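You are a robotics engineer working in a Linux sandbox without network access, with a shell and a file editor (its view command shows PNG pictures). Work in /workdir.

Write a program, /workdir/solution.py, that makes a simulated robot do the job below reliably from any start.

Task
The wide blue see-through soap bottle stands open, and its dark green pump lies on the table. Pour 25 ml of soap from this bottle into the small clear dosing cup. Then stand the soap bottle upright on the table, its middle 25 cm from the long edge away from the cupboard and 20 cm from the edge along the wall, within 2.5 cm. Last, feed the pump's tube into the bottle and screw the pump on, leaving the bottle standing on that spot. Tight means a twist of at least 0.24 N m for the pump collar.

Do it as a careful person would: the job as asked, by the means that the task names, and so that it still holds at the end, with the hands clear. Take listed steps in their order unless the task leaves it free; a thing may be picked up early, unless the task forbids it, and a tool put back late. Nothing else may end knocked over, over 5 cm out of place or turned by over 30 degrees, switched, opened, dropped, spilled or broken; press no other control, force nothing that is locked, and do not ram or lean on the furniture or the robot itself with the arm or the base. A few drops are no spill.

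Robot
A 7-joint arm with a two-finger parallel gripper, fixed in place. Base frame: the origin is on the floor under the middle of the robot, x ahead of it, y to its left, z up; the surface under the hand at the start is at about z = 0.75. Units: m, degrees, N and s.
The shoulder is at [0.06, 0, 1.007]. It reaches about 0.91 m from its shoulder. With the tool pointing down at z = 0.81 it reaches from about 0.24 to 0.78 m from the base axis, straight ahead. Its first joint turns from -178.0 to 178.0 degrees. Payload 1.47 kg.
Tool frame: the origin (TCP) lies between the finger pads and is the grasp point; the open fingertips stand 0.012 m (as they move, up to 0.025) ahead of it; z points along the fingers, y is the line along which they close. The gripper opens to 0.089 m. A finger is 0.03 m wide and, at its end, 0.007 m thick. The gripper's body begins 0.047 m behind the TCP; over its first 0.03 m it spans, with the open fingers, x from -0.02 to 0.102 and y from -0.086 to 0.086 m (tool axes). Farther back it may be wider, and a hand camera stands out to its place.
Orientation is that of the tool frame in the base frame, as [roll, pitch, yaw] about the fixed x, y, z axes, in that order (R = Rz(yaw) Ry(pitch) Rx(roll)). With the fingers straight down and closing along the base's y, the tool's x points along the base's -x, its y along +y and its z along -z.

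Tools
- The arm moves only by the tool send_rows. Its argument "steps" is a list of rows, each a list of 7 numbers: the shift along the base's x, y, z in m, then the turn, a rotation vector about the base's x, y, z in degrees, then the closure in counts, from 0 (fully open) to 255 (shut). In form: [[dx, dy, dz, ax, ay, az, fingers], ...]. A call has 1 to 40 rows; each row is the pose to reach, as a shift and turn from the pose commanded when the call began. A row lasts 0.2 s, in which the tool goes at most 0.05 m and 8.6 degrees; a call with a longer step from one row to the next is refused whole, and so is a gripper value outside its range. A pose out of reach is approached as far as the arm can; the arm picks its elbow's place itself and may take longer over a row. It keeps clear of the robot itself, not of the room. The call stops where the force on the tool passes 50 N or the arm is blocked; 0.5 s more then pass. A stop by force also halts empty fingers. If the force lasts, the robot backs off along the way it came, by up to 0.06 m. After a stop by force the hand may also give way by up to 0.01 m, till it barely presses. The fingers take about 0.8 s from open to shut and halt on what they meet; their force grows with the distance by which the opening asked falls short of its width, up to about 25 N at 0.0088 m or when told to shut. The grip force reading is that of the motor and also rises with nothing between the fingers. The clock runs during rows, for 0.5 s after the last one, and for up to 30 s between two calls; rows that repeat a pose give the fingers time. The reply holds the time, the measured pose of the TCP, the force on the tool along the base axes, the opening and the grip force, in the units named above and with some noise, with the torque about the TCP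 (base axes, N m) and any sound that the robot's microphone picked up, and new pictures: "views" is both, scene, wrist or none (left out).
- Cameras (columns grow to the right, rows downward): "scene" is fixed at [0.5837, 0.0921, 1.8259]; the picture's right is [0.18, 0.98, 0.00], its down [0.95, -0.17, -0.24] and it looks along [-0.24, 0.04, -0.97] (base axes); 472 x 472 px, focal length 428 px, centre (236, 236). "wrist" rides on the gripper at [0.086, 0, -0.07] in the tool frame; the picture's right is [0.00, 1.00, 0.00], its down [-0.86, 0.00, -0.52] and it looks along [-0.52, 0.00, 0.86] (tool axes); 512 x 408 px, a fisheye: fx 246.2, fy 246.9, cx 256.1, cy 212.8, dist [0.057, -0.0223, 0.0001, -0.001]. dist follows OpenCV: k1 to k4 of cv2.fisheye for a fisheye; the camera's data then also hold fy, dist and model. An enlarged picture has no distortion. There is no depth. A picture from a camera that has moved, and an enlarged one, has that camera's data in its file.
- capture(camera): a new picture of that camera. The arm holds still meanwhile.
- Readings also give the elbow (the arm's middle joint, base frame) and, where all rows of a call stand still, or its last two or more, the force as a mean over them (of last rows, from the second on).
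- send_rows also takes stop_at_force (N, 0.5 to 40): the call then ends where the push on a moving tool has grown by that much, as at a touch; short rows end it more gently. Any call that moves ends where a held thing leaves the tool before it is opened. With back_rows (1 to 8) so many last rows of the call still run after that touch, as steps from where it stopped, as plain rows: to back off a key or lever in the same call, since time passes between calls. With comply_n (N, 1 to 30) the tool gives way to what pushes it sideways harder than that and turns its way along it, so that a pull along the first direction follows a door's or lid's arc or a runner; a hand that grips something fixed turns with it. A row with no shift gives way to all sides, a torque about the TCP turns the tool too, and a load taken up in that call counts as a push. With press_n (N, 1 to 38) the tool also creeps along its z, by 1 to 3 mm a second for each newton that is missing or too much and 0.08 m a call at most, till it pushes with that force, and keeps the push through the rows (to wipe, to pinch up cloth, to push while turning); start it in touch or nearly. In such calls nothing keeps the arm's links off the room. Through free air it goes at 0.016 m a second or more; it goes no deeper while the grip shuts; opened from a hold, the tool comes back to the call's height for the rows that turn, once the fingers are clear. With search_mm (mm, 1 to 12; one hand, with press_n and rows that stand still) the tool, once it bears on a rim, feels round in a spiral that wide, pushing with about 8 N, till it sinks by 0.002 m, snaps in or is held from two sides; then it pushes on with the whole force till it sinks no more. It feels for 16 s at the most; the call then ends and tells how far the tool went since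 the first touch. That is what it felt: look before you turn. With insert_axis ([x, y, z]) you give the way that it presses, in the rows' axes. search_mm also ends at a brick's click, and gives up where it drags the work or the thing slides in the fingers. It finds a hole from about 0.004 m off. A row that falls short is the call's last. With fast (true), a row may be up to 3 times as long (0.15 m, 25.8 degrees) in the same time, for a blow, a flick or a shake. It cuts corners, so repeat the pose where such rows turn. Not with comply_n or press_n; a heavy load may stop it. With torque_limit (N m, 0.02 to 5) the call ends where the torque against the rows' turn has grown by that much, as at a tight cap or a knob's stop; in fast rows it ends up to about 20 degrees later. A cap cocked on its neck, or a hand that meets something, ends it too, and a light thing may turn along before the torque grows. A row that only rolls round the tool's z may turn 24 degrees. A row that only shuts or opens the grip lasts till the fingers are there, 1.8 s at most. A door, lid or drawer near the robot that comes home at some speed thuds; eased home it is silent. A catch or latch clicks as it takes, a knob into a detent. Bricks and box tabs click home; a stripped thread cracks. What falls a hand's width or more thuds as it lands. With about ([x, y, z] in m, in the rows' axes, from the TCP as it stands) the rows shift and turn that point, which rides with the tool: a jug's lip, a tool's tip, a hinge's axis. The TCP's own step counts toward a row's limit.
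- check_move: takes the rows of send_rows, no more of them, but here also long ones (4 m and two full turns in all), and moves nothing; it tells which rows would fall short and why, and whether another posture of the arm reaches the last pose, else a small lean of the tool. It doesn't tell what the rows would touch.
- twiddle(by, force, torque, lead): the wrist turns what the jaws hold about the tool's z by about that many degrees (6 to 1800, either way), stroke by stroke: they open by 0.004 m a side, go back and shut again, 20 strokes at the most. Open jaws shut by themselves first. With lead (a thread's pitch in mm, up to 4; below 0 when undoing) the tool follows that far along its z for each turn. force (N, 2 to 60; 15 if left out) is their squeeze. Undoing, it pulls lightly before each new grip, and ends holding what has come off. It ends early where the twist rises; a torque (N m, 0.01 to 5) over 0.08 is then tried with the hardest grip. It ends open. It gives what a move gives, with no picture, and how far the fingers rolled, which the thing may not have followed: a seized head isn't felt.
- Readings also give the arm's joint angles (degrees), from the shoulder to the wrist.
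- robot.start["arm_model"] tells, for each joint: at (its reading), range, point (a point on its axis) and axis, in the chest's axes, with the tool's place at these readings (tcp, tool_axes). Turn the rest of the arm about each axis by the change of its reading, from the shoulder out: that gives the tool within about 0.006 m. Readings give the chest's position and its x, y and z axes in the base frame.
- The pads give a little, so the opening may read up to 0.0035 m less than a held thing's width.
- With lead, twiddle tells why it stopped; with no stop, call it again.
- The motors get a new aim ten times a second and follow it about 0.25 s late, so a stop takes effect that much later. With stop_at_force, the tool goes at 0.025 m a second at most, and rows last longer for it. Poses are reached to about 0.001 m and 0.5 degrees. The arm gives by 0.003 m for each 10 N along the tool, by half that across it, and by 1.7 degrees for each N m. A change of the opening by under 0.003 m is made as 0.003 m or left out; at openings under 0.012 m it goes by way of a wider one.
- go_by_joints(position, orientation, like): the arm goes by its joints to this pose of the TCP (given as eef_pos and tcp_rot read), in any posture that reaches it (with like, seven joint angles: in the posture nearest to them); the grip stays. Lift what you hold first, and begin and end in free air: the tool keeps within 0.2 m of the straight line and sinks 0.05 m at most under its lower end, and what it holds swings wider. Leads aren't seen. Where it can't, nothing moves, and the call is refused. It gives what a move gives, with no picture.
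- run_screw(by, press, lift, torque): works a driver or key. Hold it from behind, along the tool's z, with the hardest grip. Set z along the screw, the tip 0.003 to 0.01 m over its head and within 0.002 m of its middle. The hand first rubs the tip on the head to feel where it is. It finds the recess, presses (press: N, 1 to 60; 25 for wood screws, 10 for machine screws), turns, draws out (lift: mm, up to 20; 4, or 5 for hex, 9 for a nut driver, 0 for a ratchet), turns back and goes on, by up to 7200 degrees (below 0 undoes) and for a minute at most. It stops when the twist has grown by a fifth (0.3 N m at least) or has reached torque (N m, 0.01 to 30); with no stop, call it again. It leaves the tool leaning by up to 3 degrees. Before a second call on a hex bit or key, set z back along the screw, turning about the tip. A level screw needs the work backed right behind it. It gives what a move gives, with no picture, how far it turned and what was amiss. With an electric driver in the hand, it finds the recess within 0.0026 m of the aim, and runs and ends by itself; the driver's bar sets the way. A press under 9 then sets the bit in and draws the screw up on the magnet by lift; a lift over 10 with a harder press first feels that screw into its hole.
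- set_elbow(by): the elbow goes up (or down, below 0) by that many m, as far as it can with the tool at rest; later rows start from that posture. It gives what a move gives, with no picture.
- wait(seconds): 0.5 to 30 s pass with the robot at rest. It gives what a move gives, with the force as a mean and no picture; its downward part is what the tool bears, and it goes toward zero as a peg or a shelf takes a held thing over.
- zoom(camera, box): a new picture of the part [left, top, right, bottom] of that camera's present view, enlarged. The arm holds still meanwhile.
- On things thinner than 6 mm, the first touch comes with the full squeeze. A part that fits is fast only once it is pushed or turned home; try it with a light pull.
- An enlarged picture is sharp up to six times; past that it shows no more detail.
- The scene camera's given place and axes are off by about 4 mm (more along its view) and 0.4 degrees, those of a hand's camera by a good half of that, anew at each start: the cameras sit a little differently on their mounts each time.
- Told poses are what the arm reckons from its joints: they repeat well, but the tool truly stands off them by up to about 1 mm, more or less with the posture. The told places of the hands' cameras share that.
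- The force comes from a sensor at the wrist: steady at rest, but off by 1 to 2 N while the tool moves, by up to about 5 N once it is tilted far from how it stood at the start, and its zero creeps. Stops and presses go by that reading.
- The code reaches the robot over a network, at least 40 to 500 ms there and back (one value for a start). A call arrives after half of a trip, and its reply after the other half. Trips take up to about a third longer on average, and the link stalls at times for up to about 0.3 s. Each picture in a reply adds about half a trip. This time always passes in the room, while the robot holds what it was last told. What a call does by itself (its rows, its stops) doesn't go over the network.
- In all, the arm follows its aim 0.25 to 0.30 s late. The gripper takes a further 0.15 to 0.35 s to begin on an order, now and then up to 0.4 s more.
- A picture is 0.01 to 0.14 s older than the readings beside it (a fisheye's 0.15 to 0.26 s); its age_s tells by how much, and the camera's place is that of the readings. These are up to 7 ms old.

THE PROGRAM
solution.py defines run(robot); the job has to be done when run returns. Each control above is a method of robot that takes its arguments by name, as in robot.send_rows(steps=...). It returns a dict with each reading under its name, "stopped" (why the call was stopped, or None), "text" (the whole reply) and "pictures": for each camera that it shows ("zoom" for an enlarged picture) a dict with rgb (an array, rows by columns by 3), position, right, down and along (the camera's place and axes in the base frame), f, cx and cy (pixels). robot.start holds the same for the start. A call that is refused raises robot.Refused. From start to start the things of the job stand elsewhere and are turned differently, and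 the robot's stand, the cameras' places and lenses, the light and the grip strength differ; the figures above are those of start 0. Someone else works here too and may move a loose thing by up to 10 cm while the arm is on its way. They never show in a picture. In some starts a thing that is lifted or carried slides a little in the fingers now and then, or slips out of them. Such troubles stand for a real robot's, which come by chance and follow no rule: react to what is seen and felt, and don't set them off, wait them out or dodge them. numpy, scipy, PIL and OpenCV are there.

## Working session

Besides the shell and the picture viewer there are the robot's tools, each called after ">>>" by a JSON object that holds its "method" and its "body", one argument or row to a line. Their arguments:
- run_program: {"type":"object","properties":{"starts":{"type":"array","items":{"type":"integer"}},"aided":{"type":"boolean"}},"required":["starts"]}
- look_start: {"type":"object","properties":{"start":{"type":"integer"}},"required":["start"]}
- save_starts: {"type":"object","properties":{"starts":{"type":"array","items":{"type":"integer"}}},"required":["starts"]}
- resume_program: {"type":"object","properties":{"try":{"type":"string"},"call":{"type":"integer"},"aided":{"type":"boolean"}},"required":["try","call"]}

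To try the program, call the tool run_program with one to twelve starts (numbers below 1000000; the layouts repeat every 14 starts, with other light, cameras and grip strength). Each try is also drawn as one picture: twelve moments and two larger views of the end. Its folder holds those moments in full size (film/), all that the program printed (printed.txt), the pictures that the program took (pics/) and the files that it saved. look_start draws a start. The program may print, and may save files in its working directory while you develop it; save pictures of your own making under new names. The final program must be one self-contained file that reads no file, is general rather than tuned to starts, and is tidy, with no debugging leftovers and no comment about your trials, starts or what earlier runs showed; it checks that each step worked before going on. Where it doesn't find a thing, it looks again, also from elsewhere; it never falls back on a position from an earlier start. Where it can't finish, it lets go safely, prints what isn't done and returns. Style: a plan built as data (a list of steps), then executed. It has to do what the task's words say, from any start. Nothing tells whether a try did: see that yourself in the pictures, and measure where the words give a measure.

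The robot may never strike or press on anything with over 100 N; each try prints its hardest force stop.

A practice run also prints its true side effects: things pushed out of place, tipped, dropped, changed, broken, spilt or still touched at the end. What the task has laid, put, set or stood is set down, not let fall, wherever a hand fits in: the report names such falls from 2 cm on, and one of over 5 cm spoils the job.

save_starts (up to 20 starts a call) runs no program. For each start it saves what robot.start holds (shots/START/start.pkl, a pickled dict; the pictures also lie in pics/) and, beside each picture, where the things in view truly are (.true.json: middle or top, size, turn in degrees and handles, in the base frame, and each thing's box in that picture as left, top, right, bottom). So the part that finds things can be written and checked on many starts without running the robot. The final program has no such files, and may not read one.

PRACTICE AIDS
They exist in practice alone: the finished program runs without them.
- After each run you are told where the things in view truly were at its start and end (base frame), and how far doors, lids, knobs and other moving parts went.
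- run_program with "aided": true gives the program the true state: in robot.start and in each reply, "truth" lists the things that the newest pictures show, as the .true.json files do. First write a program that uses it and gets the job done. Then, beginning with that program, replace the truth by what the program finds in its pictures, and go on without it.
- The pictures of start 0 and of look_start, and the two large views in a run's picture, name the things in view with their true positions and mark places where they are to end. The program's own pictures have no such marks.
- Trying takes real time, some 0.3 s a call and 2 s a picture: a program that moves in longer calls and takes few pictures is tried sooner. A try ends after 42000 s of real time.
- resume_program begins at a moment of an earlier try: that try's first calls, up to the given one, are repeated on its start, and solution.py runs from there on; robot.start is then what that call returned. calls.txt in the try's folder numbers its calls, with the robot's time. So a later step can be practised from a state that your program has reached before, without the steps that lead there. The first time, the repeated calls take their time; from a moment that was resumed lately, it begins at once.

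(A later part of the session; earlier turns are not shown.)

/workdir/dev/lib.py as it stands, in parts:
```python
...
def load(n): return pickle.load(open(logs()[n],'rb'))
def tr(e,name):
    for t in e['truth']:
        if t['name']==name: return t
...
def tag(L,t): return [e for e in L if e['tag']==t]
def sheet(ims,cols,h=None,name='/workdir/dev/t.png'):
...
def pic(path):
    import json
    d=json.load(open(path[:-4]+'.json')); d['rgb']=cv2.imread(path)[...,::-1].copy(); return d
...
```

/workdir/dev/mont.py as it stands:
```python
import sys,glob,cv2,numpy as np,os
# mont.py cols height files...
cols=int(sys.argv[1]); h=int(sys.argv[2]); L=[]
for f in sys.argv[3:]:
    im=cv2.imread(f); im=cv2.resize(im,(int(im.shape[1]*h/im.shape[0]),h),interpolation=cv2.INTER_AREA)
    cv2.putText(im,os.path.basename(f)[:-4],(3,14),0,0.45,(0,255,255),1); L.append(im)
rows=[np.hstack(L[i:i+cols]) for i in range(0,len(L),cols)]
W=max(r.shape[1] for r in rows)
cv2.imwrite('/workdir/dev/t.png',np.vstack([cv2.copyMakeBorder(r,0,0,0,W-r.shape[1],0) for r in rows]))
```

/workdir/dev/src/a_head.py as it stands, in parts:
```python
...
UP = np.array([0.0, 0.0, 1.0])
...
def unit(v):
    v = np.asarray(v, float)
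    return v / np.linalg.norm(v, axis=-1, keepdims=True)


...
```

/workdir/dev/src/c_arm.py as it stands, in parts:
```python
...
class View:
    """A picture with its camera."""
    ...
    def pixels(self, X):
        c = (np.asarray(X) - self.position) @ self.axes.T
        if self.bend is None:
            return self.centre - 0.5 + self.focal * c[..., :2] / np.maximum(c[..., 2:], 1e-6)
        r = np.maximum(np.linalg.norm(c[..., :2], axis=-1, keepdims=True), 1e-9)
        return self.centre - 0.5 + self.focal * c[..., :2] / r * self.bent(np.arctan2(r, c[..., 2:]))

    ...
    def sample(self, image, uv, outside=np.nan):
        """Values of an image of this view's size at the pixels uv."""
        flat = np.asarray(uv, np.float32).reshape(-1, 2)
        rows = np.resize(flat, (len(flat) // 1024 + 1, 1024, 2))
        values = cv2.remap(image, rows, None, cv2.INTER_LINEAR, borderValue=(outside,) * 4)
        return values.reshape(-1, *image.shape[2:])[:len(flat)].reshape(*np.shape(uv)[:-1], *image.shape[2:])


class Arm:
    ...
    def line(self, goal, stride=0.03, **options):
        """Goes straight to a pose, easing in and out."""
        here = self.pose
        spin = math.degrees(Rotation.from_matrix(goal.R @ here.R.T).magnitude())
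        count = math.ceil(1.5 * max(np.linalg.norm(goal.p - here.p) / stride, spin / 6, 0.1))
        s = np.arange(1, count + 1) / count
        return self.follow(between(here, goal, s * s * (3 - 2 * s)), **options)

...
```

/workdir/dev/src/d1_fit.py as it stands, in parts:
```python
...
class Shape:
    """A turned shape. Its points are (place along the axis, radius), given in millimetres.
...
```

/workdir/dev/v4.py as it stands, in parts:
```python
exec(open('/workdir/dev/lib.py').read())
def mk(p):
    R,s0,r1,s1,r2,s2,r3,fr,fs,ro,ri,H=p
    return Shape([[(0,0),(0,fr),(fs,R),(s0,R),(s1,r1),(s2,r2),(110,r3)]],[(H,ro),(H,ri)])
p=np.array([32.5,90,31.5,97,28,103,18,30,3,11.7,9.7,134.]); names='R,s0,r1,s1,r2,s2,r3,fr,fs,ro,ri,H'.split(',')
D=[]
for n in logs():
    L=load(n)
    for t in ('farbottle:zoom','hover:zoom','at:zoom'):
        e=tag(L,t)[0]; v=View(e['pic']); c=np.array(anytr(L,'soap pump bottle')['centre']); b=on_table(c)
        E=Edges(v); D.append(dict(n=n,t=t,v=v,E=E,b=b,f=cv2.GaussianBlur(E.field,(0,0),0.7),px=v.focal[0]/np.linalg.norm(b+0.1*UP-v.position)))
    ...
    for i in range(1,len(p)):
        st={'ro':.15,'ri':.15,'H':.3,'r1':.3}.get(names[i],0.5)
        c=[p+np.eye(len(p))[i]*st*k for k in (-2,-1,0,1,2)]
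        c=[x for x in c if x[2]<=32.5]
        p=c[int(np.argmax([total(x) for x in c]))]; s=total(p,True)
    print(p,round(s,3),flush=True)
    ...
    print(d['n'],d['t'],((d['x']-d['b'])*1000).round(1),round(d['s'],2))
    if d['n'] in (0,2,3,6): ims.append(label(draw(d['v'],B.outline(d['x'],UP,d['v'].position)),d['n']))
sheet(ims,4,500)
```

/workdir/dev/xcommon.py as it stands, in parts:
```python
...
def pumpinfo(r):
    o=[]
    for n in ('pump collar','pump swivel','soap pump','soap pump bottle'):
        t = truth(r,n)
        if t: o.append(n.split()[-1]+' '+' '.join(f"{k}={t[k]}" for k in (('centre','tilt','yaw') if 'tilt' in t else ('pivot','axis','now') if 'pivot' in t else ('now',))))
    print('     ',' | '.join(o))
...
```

View /workdir/dev/t.png

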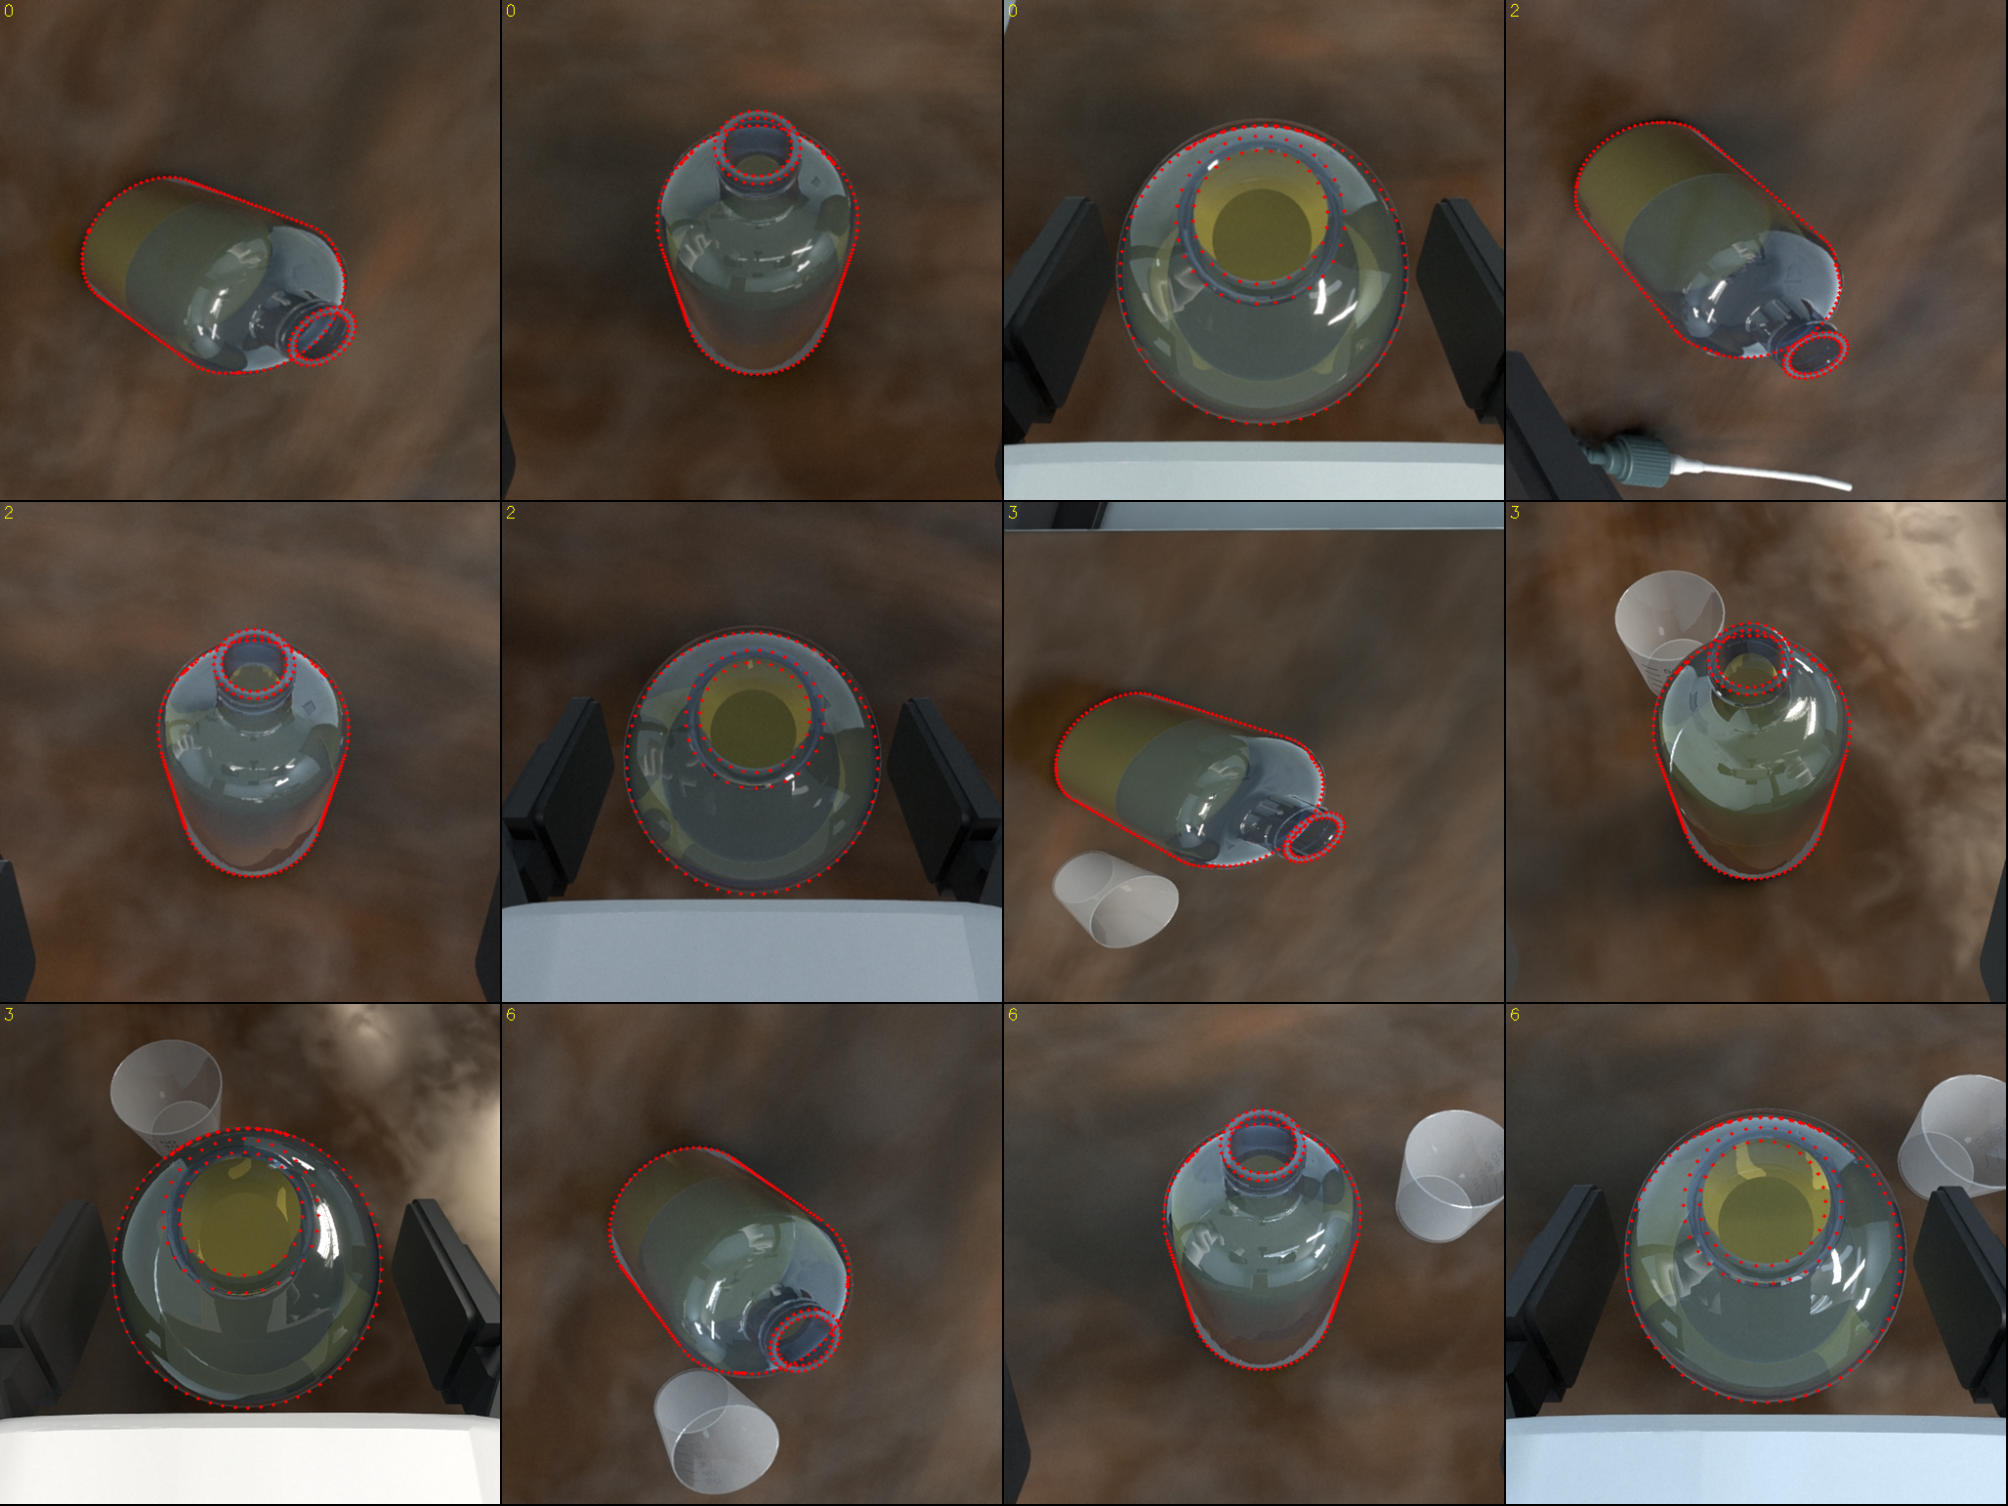

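```bash
cd /workdir; python3 - <<'EOF'
s=open('dev/v4.py').read()
a=s.index('def mk'); b=s.index('D=[]')
s=s[:a]+'''def mk(p):
    R,s0,As,Ar,t,fr,fs,ro,ri,H=p
    a=np.radians([0,15,32,52,75])
    outer=[(s0+As*np.sin(x),R-Ar*(1-np.cos(x))) for x in a]
    inner=[(s0+(As-t)*np.sin(x),R-Ar+(Ar-t)*np.cos(x)) for x in a]
    mk.o,mk.i=outer,inner
    return Shape([[(0,0),(0,fr),(fs,R)]+outer,[(s0-1,R-t)]+inner],[(H,ro),(H,ri)])
p=np.array([32.5,89,21,21,1.3,30,4,11.5,9.5,134.]); names='R,s0,As,Ar,t,fr,fs,ro,ri,H'.split(',')
'''+s[b:]
s=s.replace("'r1':.3}","'t':.15}").replace("        c=[x for x in c if x[2]<=32.5]\n","").replace("if d['n'] in (0,2,3,6): ims","if d['n'] in (0,2,6) and d['t']!='farbottle:zoom': ims").replace("d['v'].position)),d['n']))","d['v'].position),2)[150:900,150:874],d['n']))").replace("sheet(ims,4,500)","print(np.round(mk.o,1).tolist(),np.round(mk.i,1).tolist());sheet(ims,3,660)")
open('dev/v4.py','w').write(s)
EOF
time python3 dev/v4.py
```

```text
[ 32.5   89.    22.    21.     1.15  30.     4.5   11.35   9.2  133.7 ] 0.683
[ 32.5   90.    22.    21.     1.15  30.     5.    11.2    9.05 133.4 ] 0.701
[ 32.5   90.5   23.    20.5    1.15  29.5    5.5   11.2    9.05 133.4 ] 0.709
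[ 32.5   90.5   23.    20.5    1.15  29.5    6.    11.2    9.05 133.4 ] 0.712
[ 32.5   90.5   23.    20.5    1.15  29.     6.    11.2    9.05 133.4 ] 0.713
0 farbottle:zoom [-2.8 -1.5  3.3] 0.7
0 hover:zoom [0.6 0.7 5.4] 0.81
0 at:zoom [0.8 1.  5.3] 0.76
1 farbottle:zoom [ 1.8  0.1 -1.1] 0.7
1 hover:zoom [ 1.2  1.2 -1.7] 0.74
1 at:zoom [ 1.7  2.7 -1.9] 0.7
2 farbottle:zoom [ 4.  -1.2 -3.2] 0.7
2 hover:zoom [ 0.7  1.8 -5.9] 0.84
2 at:zoom [ 0.4  2.5 -5.1] 0.77
3 farbottle:zoom [ 0.7 -3.6 -0.8] 0.66
3 hover:zoom [ 1.2  1.6 -0.5] 0.75
3 at:zoom [ 2.3  1.1 -0.7] 0.7
4 farbottle:zoom [ 0.  -3.2  5.6] 0.59
4 hover:zoom [-3.6 -3.8  2.1] 0.64
4 at:zoom [-3.4 -3.5  2.4] 0.6
6 farbottle:zoom [-4.9  1.5  1.2] 0.74
6 hover:zoom [0.9 2.3 2.8] 0.8
6 at:zoom [0.6 2.6 2.8] 0.77
7 farbottle:zoom [-1.5 -2.1 -1.7] 0.54
7 hover:zoom [-1.9  0.5  2.6] 0.87
7 at:zoom [-1.4  0.5  2.6] 0.85
8 farbottle:zoom [0.1 2.6 2.7] 0.72
8 hover:zoom [ 1.6 -0.1  0.1] 0.87
8 at:zoom [ 1.8 -0.5  1. ] 0.81
9 farbottle:zoom [3.1 1.9 0.6] 0.59
9 hover:zoom [-0.7 -3.3 -0.2] 0.89
9 at:zoom [-1.  -2.2 -0.4] 0.84
10 farbottle:zoom [-1.1 -1.4  5.5] 0.64
10 hover:zoom [ 1.2 -1.9  4.4] 0.86
10 at:zoom [ 1.1 -2.   4.6] 0.77
11 farbottle:zoom [-3.2 -6.4  3.6] 0.73
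11 hover:zoom [-3.6  1.1  3.7] 0.76
11 at:zoom [-3.3  1.6  4.1] 0.78
12 farbottle:zoom [ 1.  -0.6  4.3] 0.7
12 hover:zoom [-0.6 -3.8  2.9] 0.81
12 at:zoom [-0.9 -3.1  2.6] 0.74
13 farbottle:zoom [ 0.2 -2.7  1.4] 0.57
13 hover:zoom [1.1 0.1 1. ] 0.71
13 at:zoom [0.7 0.8 1. ] 0.65
[[90.5, 32.5], [96.5, 31.8], [102.7, 29.4], [108.6, 24.6], [112.7, 17.3]] [[90.5, 31.4], [96.2, 30.7], [102.1, 28.4], [107.7, 23.9], [111.6, 17.0]]
real	1m13.296s
user	1m47.006s
sys	0m1.957s
```

View /workdir/dev/t.png

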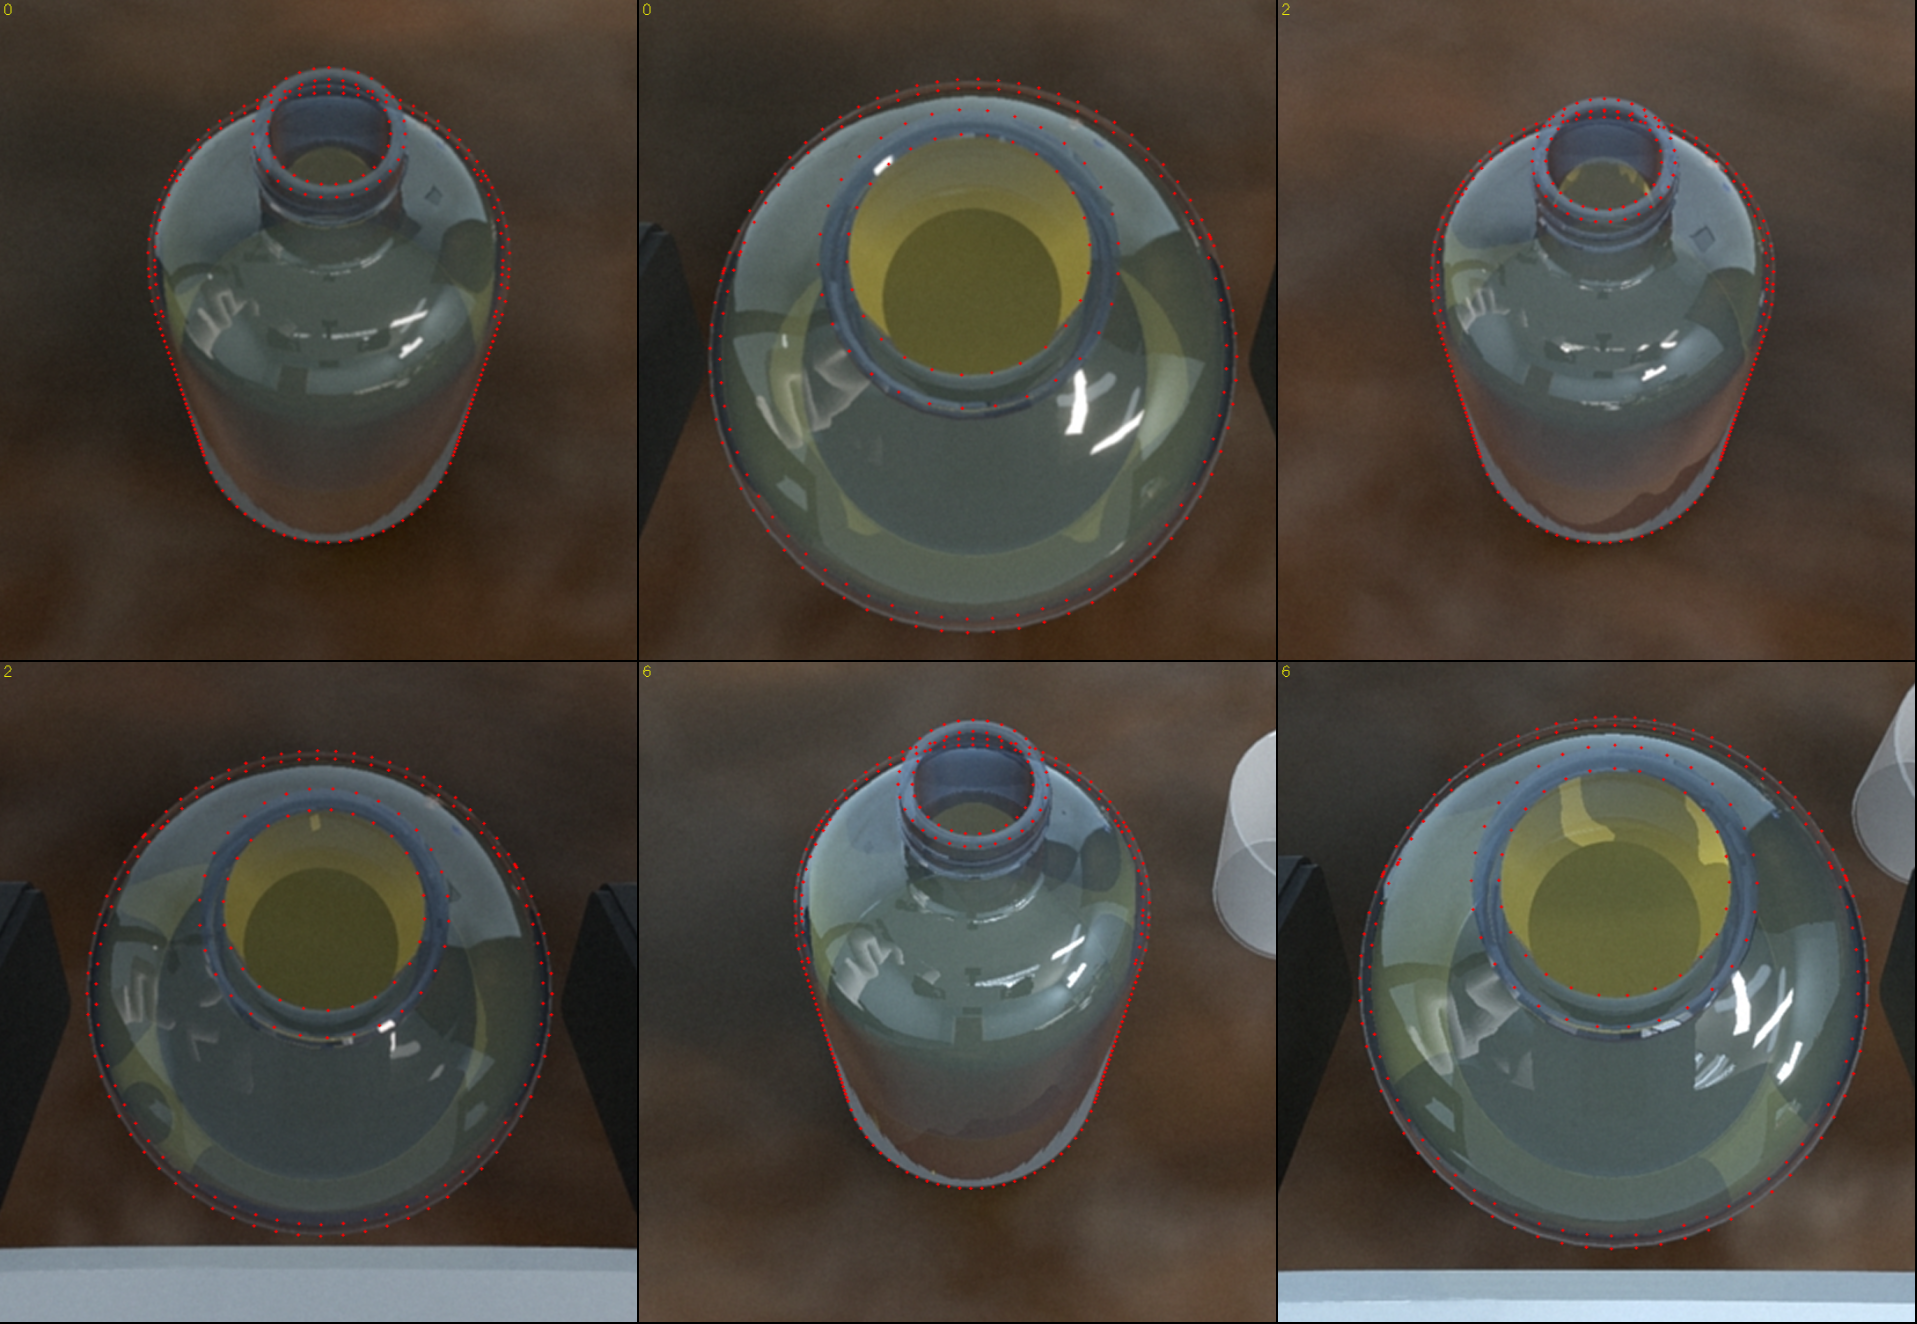

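```bash
cd /workdir; ls runs/008_start2/pics/*.png runs/010_start2/pics/*.png runs/011_start2/pics/*.png runs/012_start2/pics/*.png | sed 's/.*start2.pics.//' | tr '\n' ' '; python3 dev/mont.py 5 380 $(ls runs/008_start2/pics/*.png | tail -n 8) $(ls runs/010_start2/pics/*.png | tail -n 12)
```

```text
113_wrist.png 114_zoom.png 118_wrist.png 119_zoom.png 123_wrist.png 124_zoom.png 127_wrist.png 128_wrist.png 129_scene.png 129_wrist.png 130_zoom.png 134_zoom.png 137_scene.png 137_wrist.png 138_zoom.png 139_wrist.png 140_wrist.png 141_wrist.png 142_zoom.png 143_wrist.png 145_zoom.png 147_wrist.png 148_wrist.png 149_zoom.png 151_zoom.png 156_wrist.png 157_zoom.png 161_wrist.png 163_wrist.png 168_wrist.png 172_wrist.png 174_wrist.png 179_wrist.png 182_wrist.png 184_wrist.png 189_wrist.png 193_wrist.png 195_wrist.png 200_wrist.png 204_wrist.png 206_wrist.png 210_wrist.png 234_zoom.png 
```

View /workdir/dev/t.png

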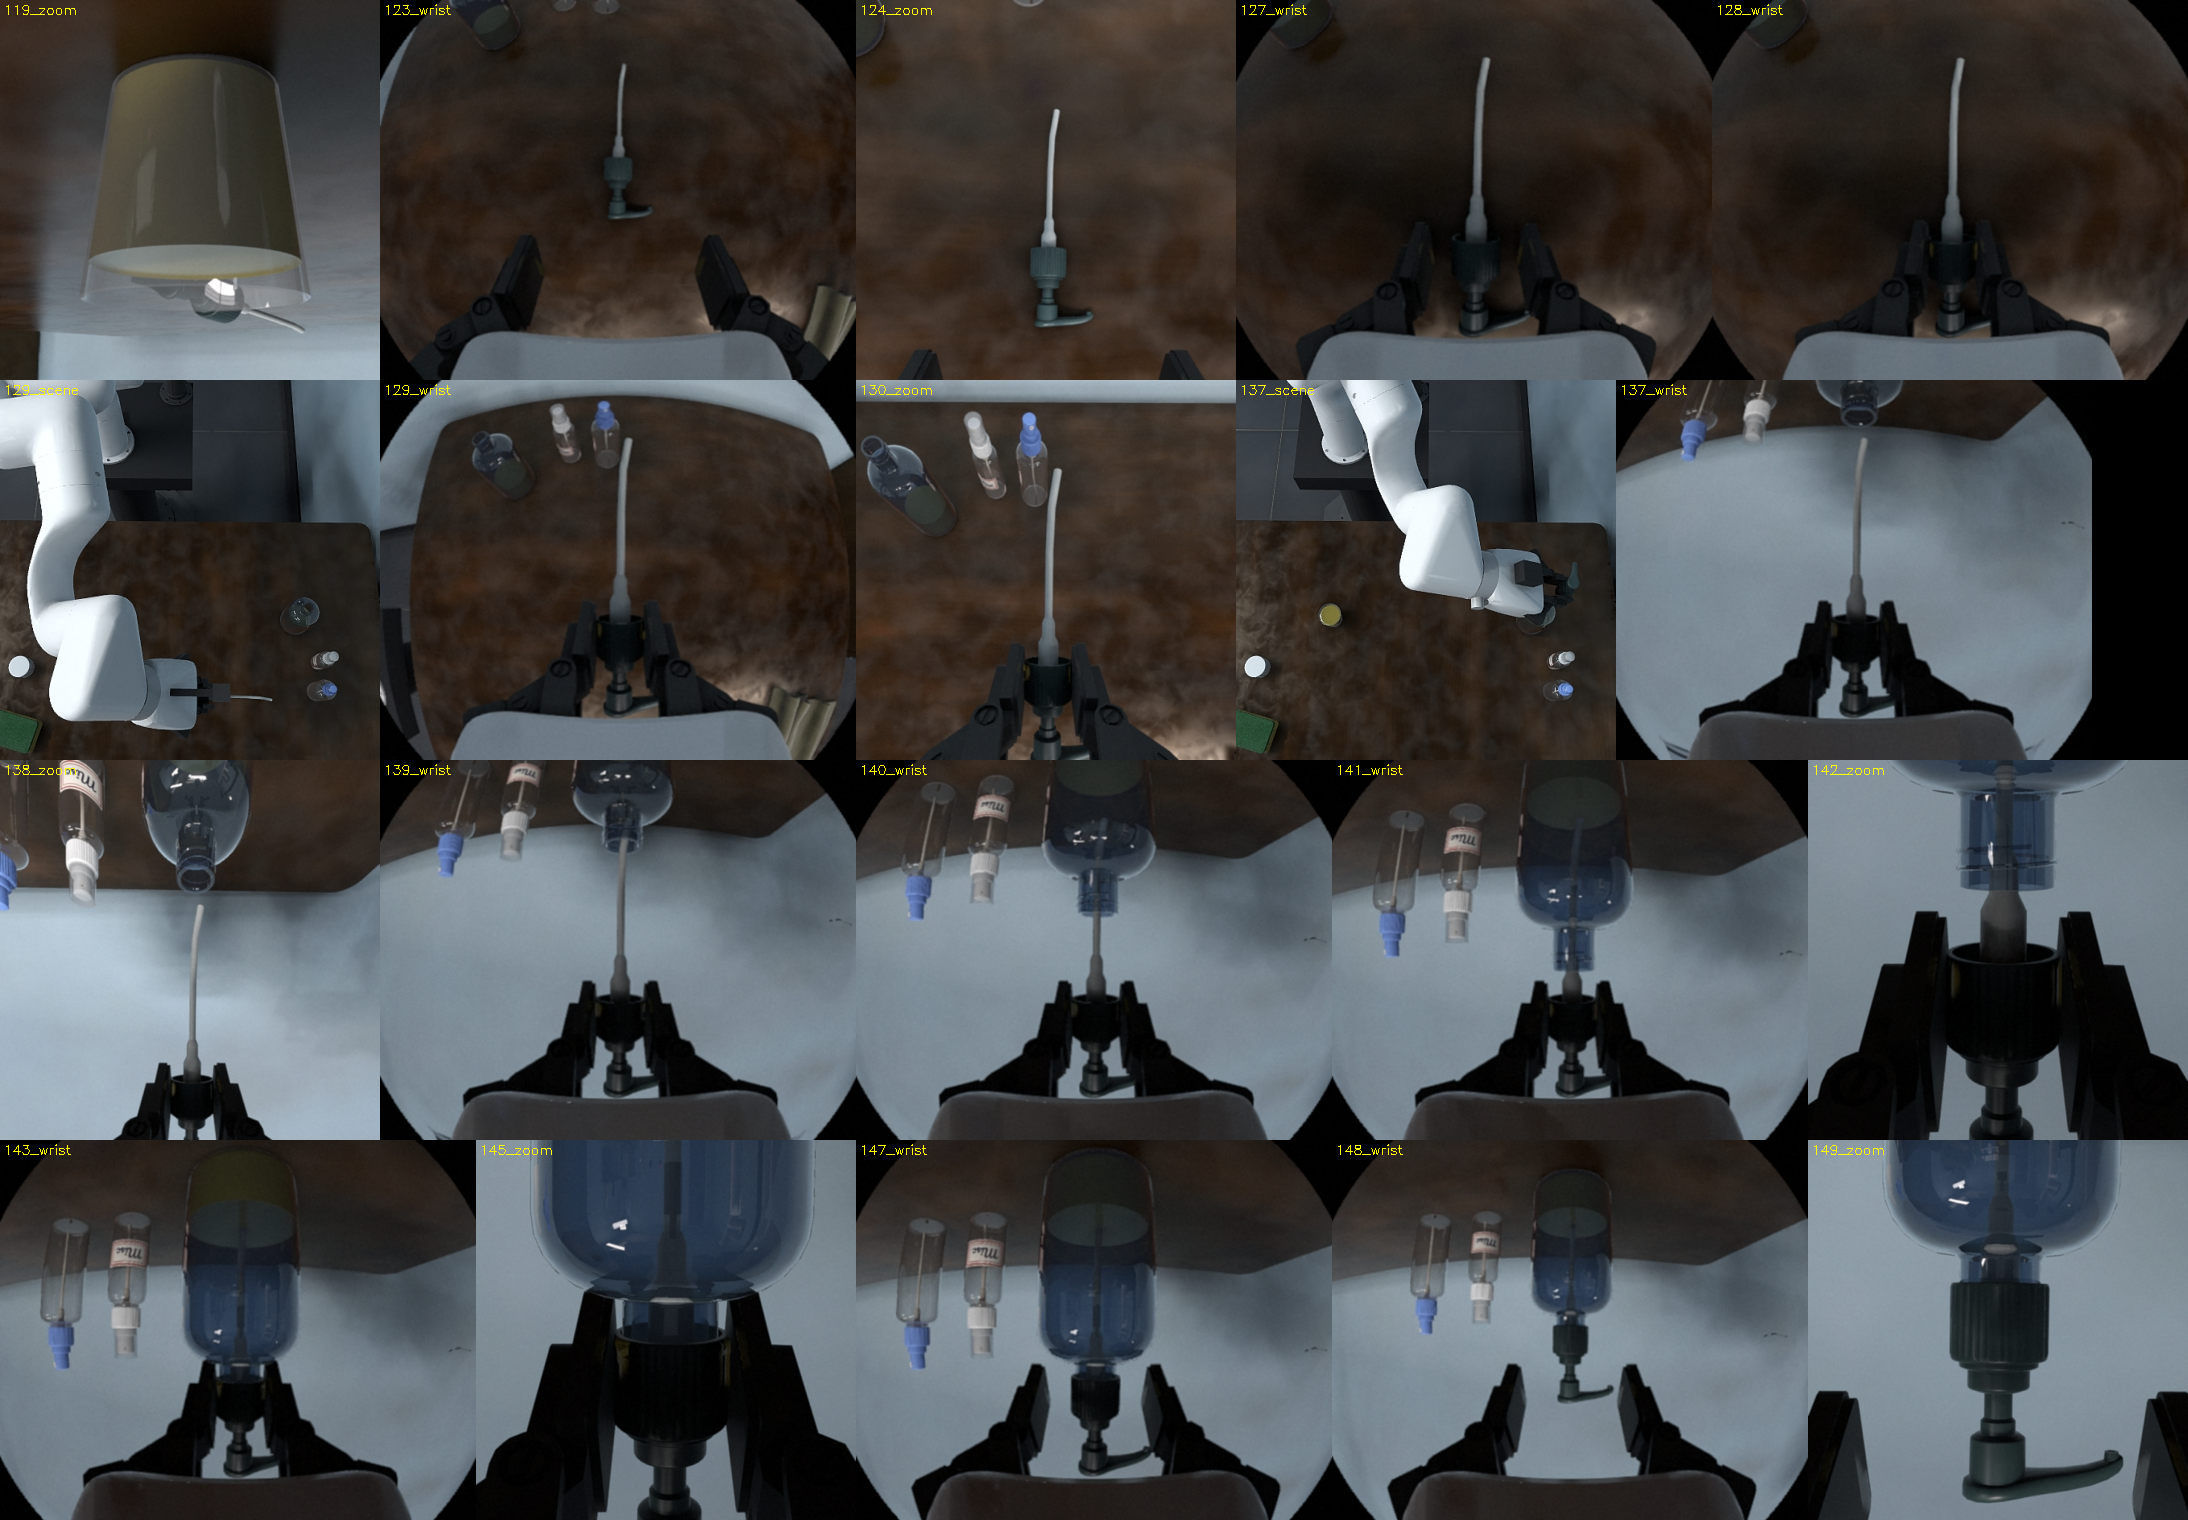

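```bash
cd /workdir; cat > dev/v5.py <<'EOF'
exec(open('/workdir/dev/lib.py').read())
ims=[]
def rect(v,o,ax,s0=-35,s1=140,w=45,k=9):
    side=unit(np.cross(ax,v.position-o))
    S,W=np.meshgrid(np.arange(s0,s1,1/k),np.arange(-w,w,1/k))
    im=v.sample(v.rgb,v.pixels(o+S[...,None]/1000*ax+W[...,None]/1000*side),0)
    im=np.clip(255*(im/255)**0.6,0,255).astype(np.uint8)
    for s in range(-30,s1,10):
        x=int((s-s0)*k); cv2.line(im,(x,0),(x,im.shape[0]),(255,255,0),1); cv2.putText(im,str(s),(x+2,14),0,0.45,(255,0,0),1)
    for y in range(-40,41,10):
        if abs(y)<w: cv2.line(im,(0,int((y+w)*k)),(im.shape[1],int((y+w)*k)),(0,255,255),1)
    return im
L=load(8); e=tag(L,'pump:zoom')[0]
for n in ('pump collar','pump swivel','soap pump'): print(tr(e,n))
t=tr(e,'pump collar'); o=np.array(t['pivot']); ax=unit(t['axis']); ax*=np.sign(ax[1])
ims.append(rect(View(e['pic']),o,ax,w=42))
v=View(pic('/workdir/runs/010_start2/pics/149_zoom.png'))
ims.append(rect(v,np.array([0.530,0.45,0.894]),-UP,w=42))
sheet(ims,1)
EOF
python3 dev/v5.py; grep -n "collar" runs/010_start2/printed.txt | tail -3
```

```text
{'name': 'pump collar', 'centre': [0.654, 0.239, 0.771], 'size': [0.028, 0.027, 0.129], 'yaw': 0.0, 'tilt': 97, 'foot_top_z': [0.747, 0.794]}
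{'name': 'pump swivel', 'centre': [0.653, 0.172, 0.763], 'moves': 'turns', 'axis': [-0.02, -0.99, -0.11], 'pivot': [0.653, 0.174, 0.763], 'now': -0.0, 'shut_open': [0.0, 360.0]}
{'name': 'soap pump', 'centre': [0.656, 0.151, 0.76], 'handles': [[0.652, 0.139, 0.759]], 'moves': 'slides', 'axis': [0.02, 0.99, 0.11], 'now': -0.0, 'shut_open': [0.0, 0.011]}
26:      collar centre=[0.531, 0.45, 0.831] tilt=0 yaw=168.0 | swivel pivot=[0.531, 0.45, 0.895] axis=[-0.01, 0.01, 1.0] now=-0.0 | pump now=-0.0 | bottle centre=[0.531, 0.45, 0.817] tilt=0 yaw=-114.0
28:      collar centre=[0.531, 0.45, 0.829] tilt=0 yaw=168.0 | swivel pivot=[0.531, 0.45, 0.894] axis=[0.0, 0.0, 1.0] now=-0.0 | pump now=-0.0 | bottle centre=[0.531, 0.45, 0.817] tilt=0 yaw=-114.0
29:      collar centre=[0.531, 0.45, 0.829] tilt=0 yaw=168.0 | swivel pivot=[0.531, 0.45, 0.894] axis=[0.0, 0.0, 1.0] now=-0.0 | pump now=-0.0 | bottle centre=[0.531, 0.45, 0.817] tilt=0 yaw=-114.0Traceback (most recent call last):
  File "/workdir/dev/v5.py", line 15, in <module>
    t=tr(e,'pump collar'); o=np.array(t['pivot']); ax=unit(t['axis']); ax*=np.sign(ax[1])
                                      ~^^^^^^^^^
KeyError: 'pivot'
```

View /workdir/dev/t.png

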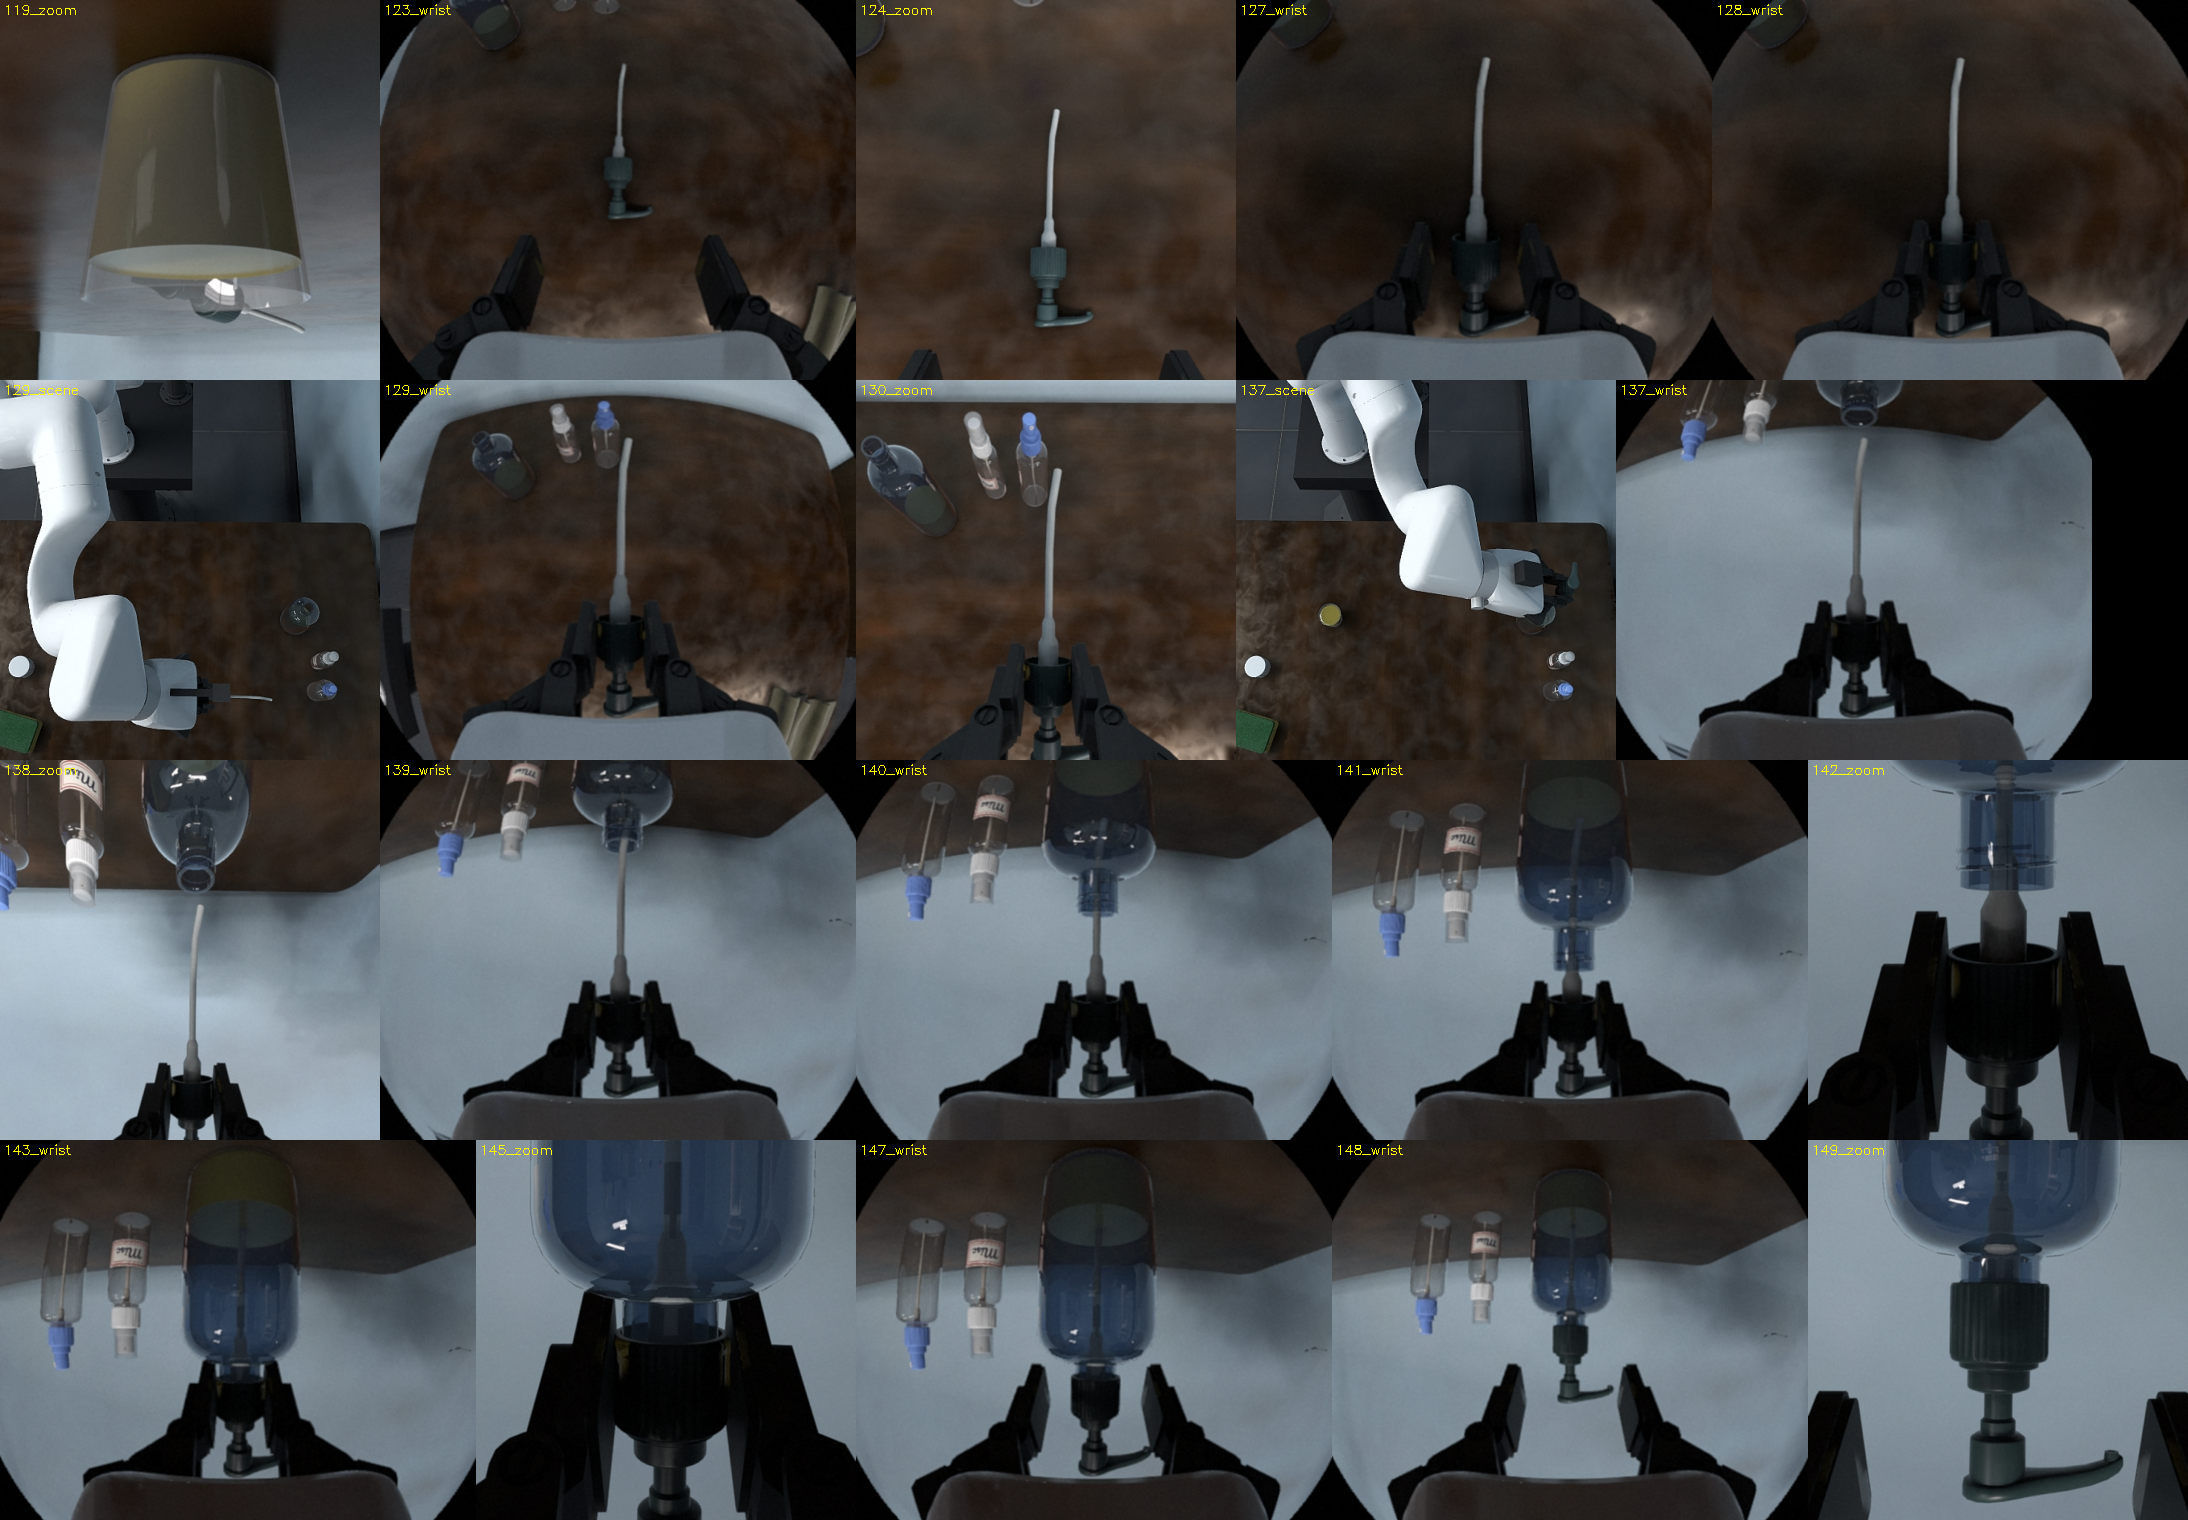

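```bash
cd /workdir; sed -i "s/t=tr(e,'pump collar')/t=tr(e,'pump swivel')/; s/0.530,0.45,0.894/0.531,0.45,0.894/" dev/v5.py; python3 dev/v5.py >/dev/null && echo ok
```

```text
ok
```

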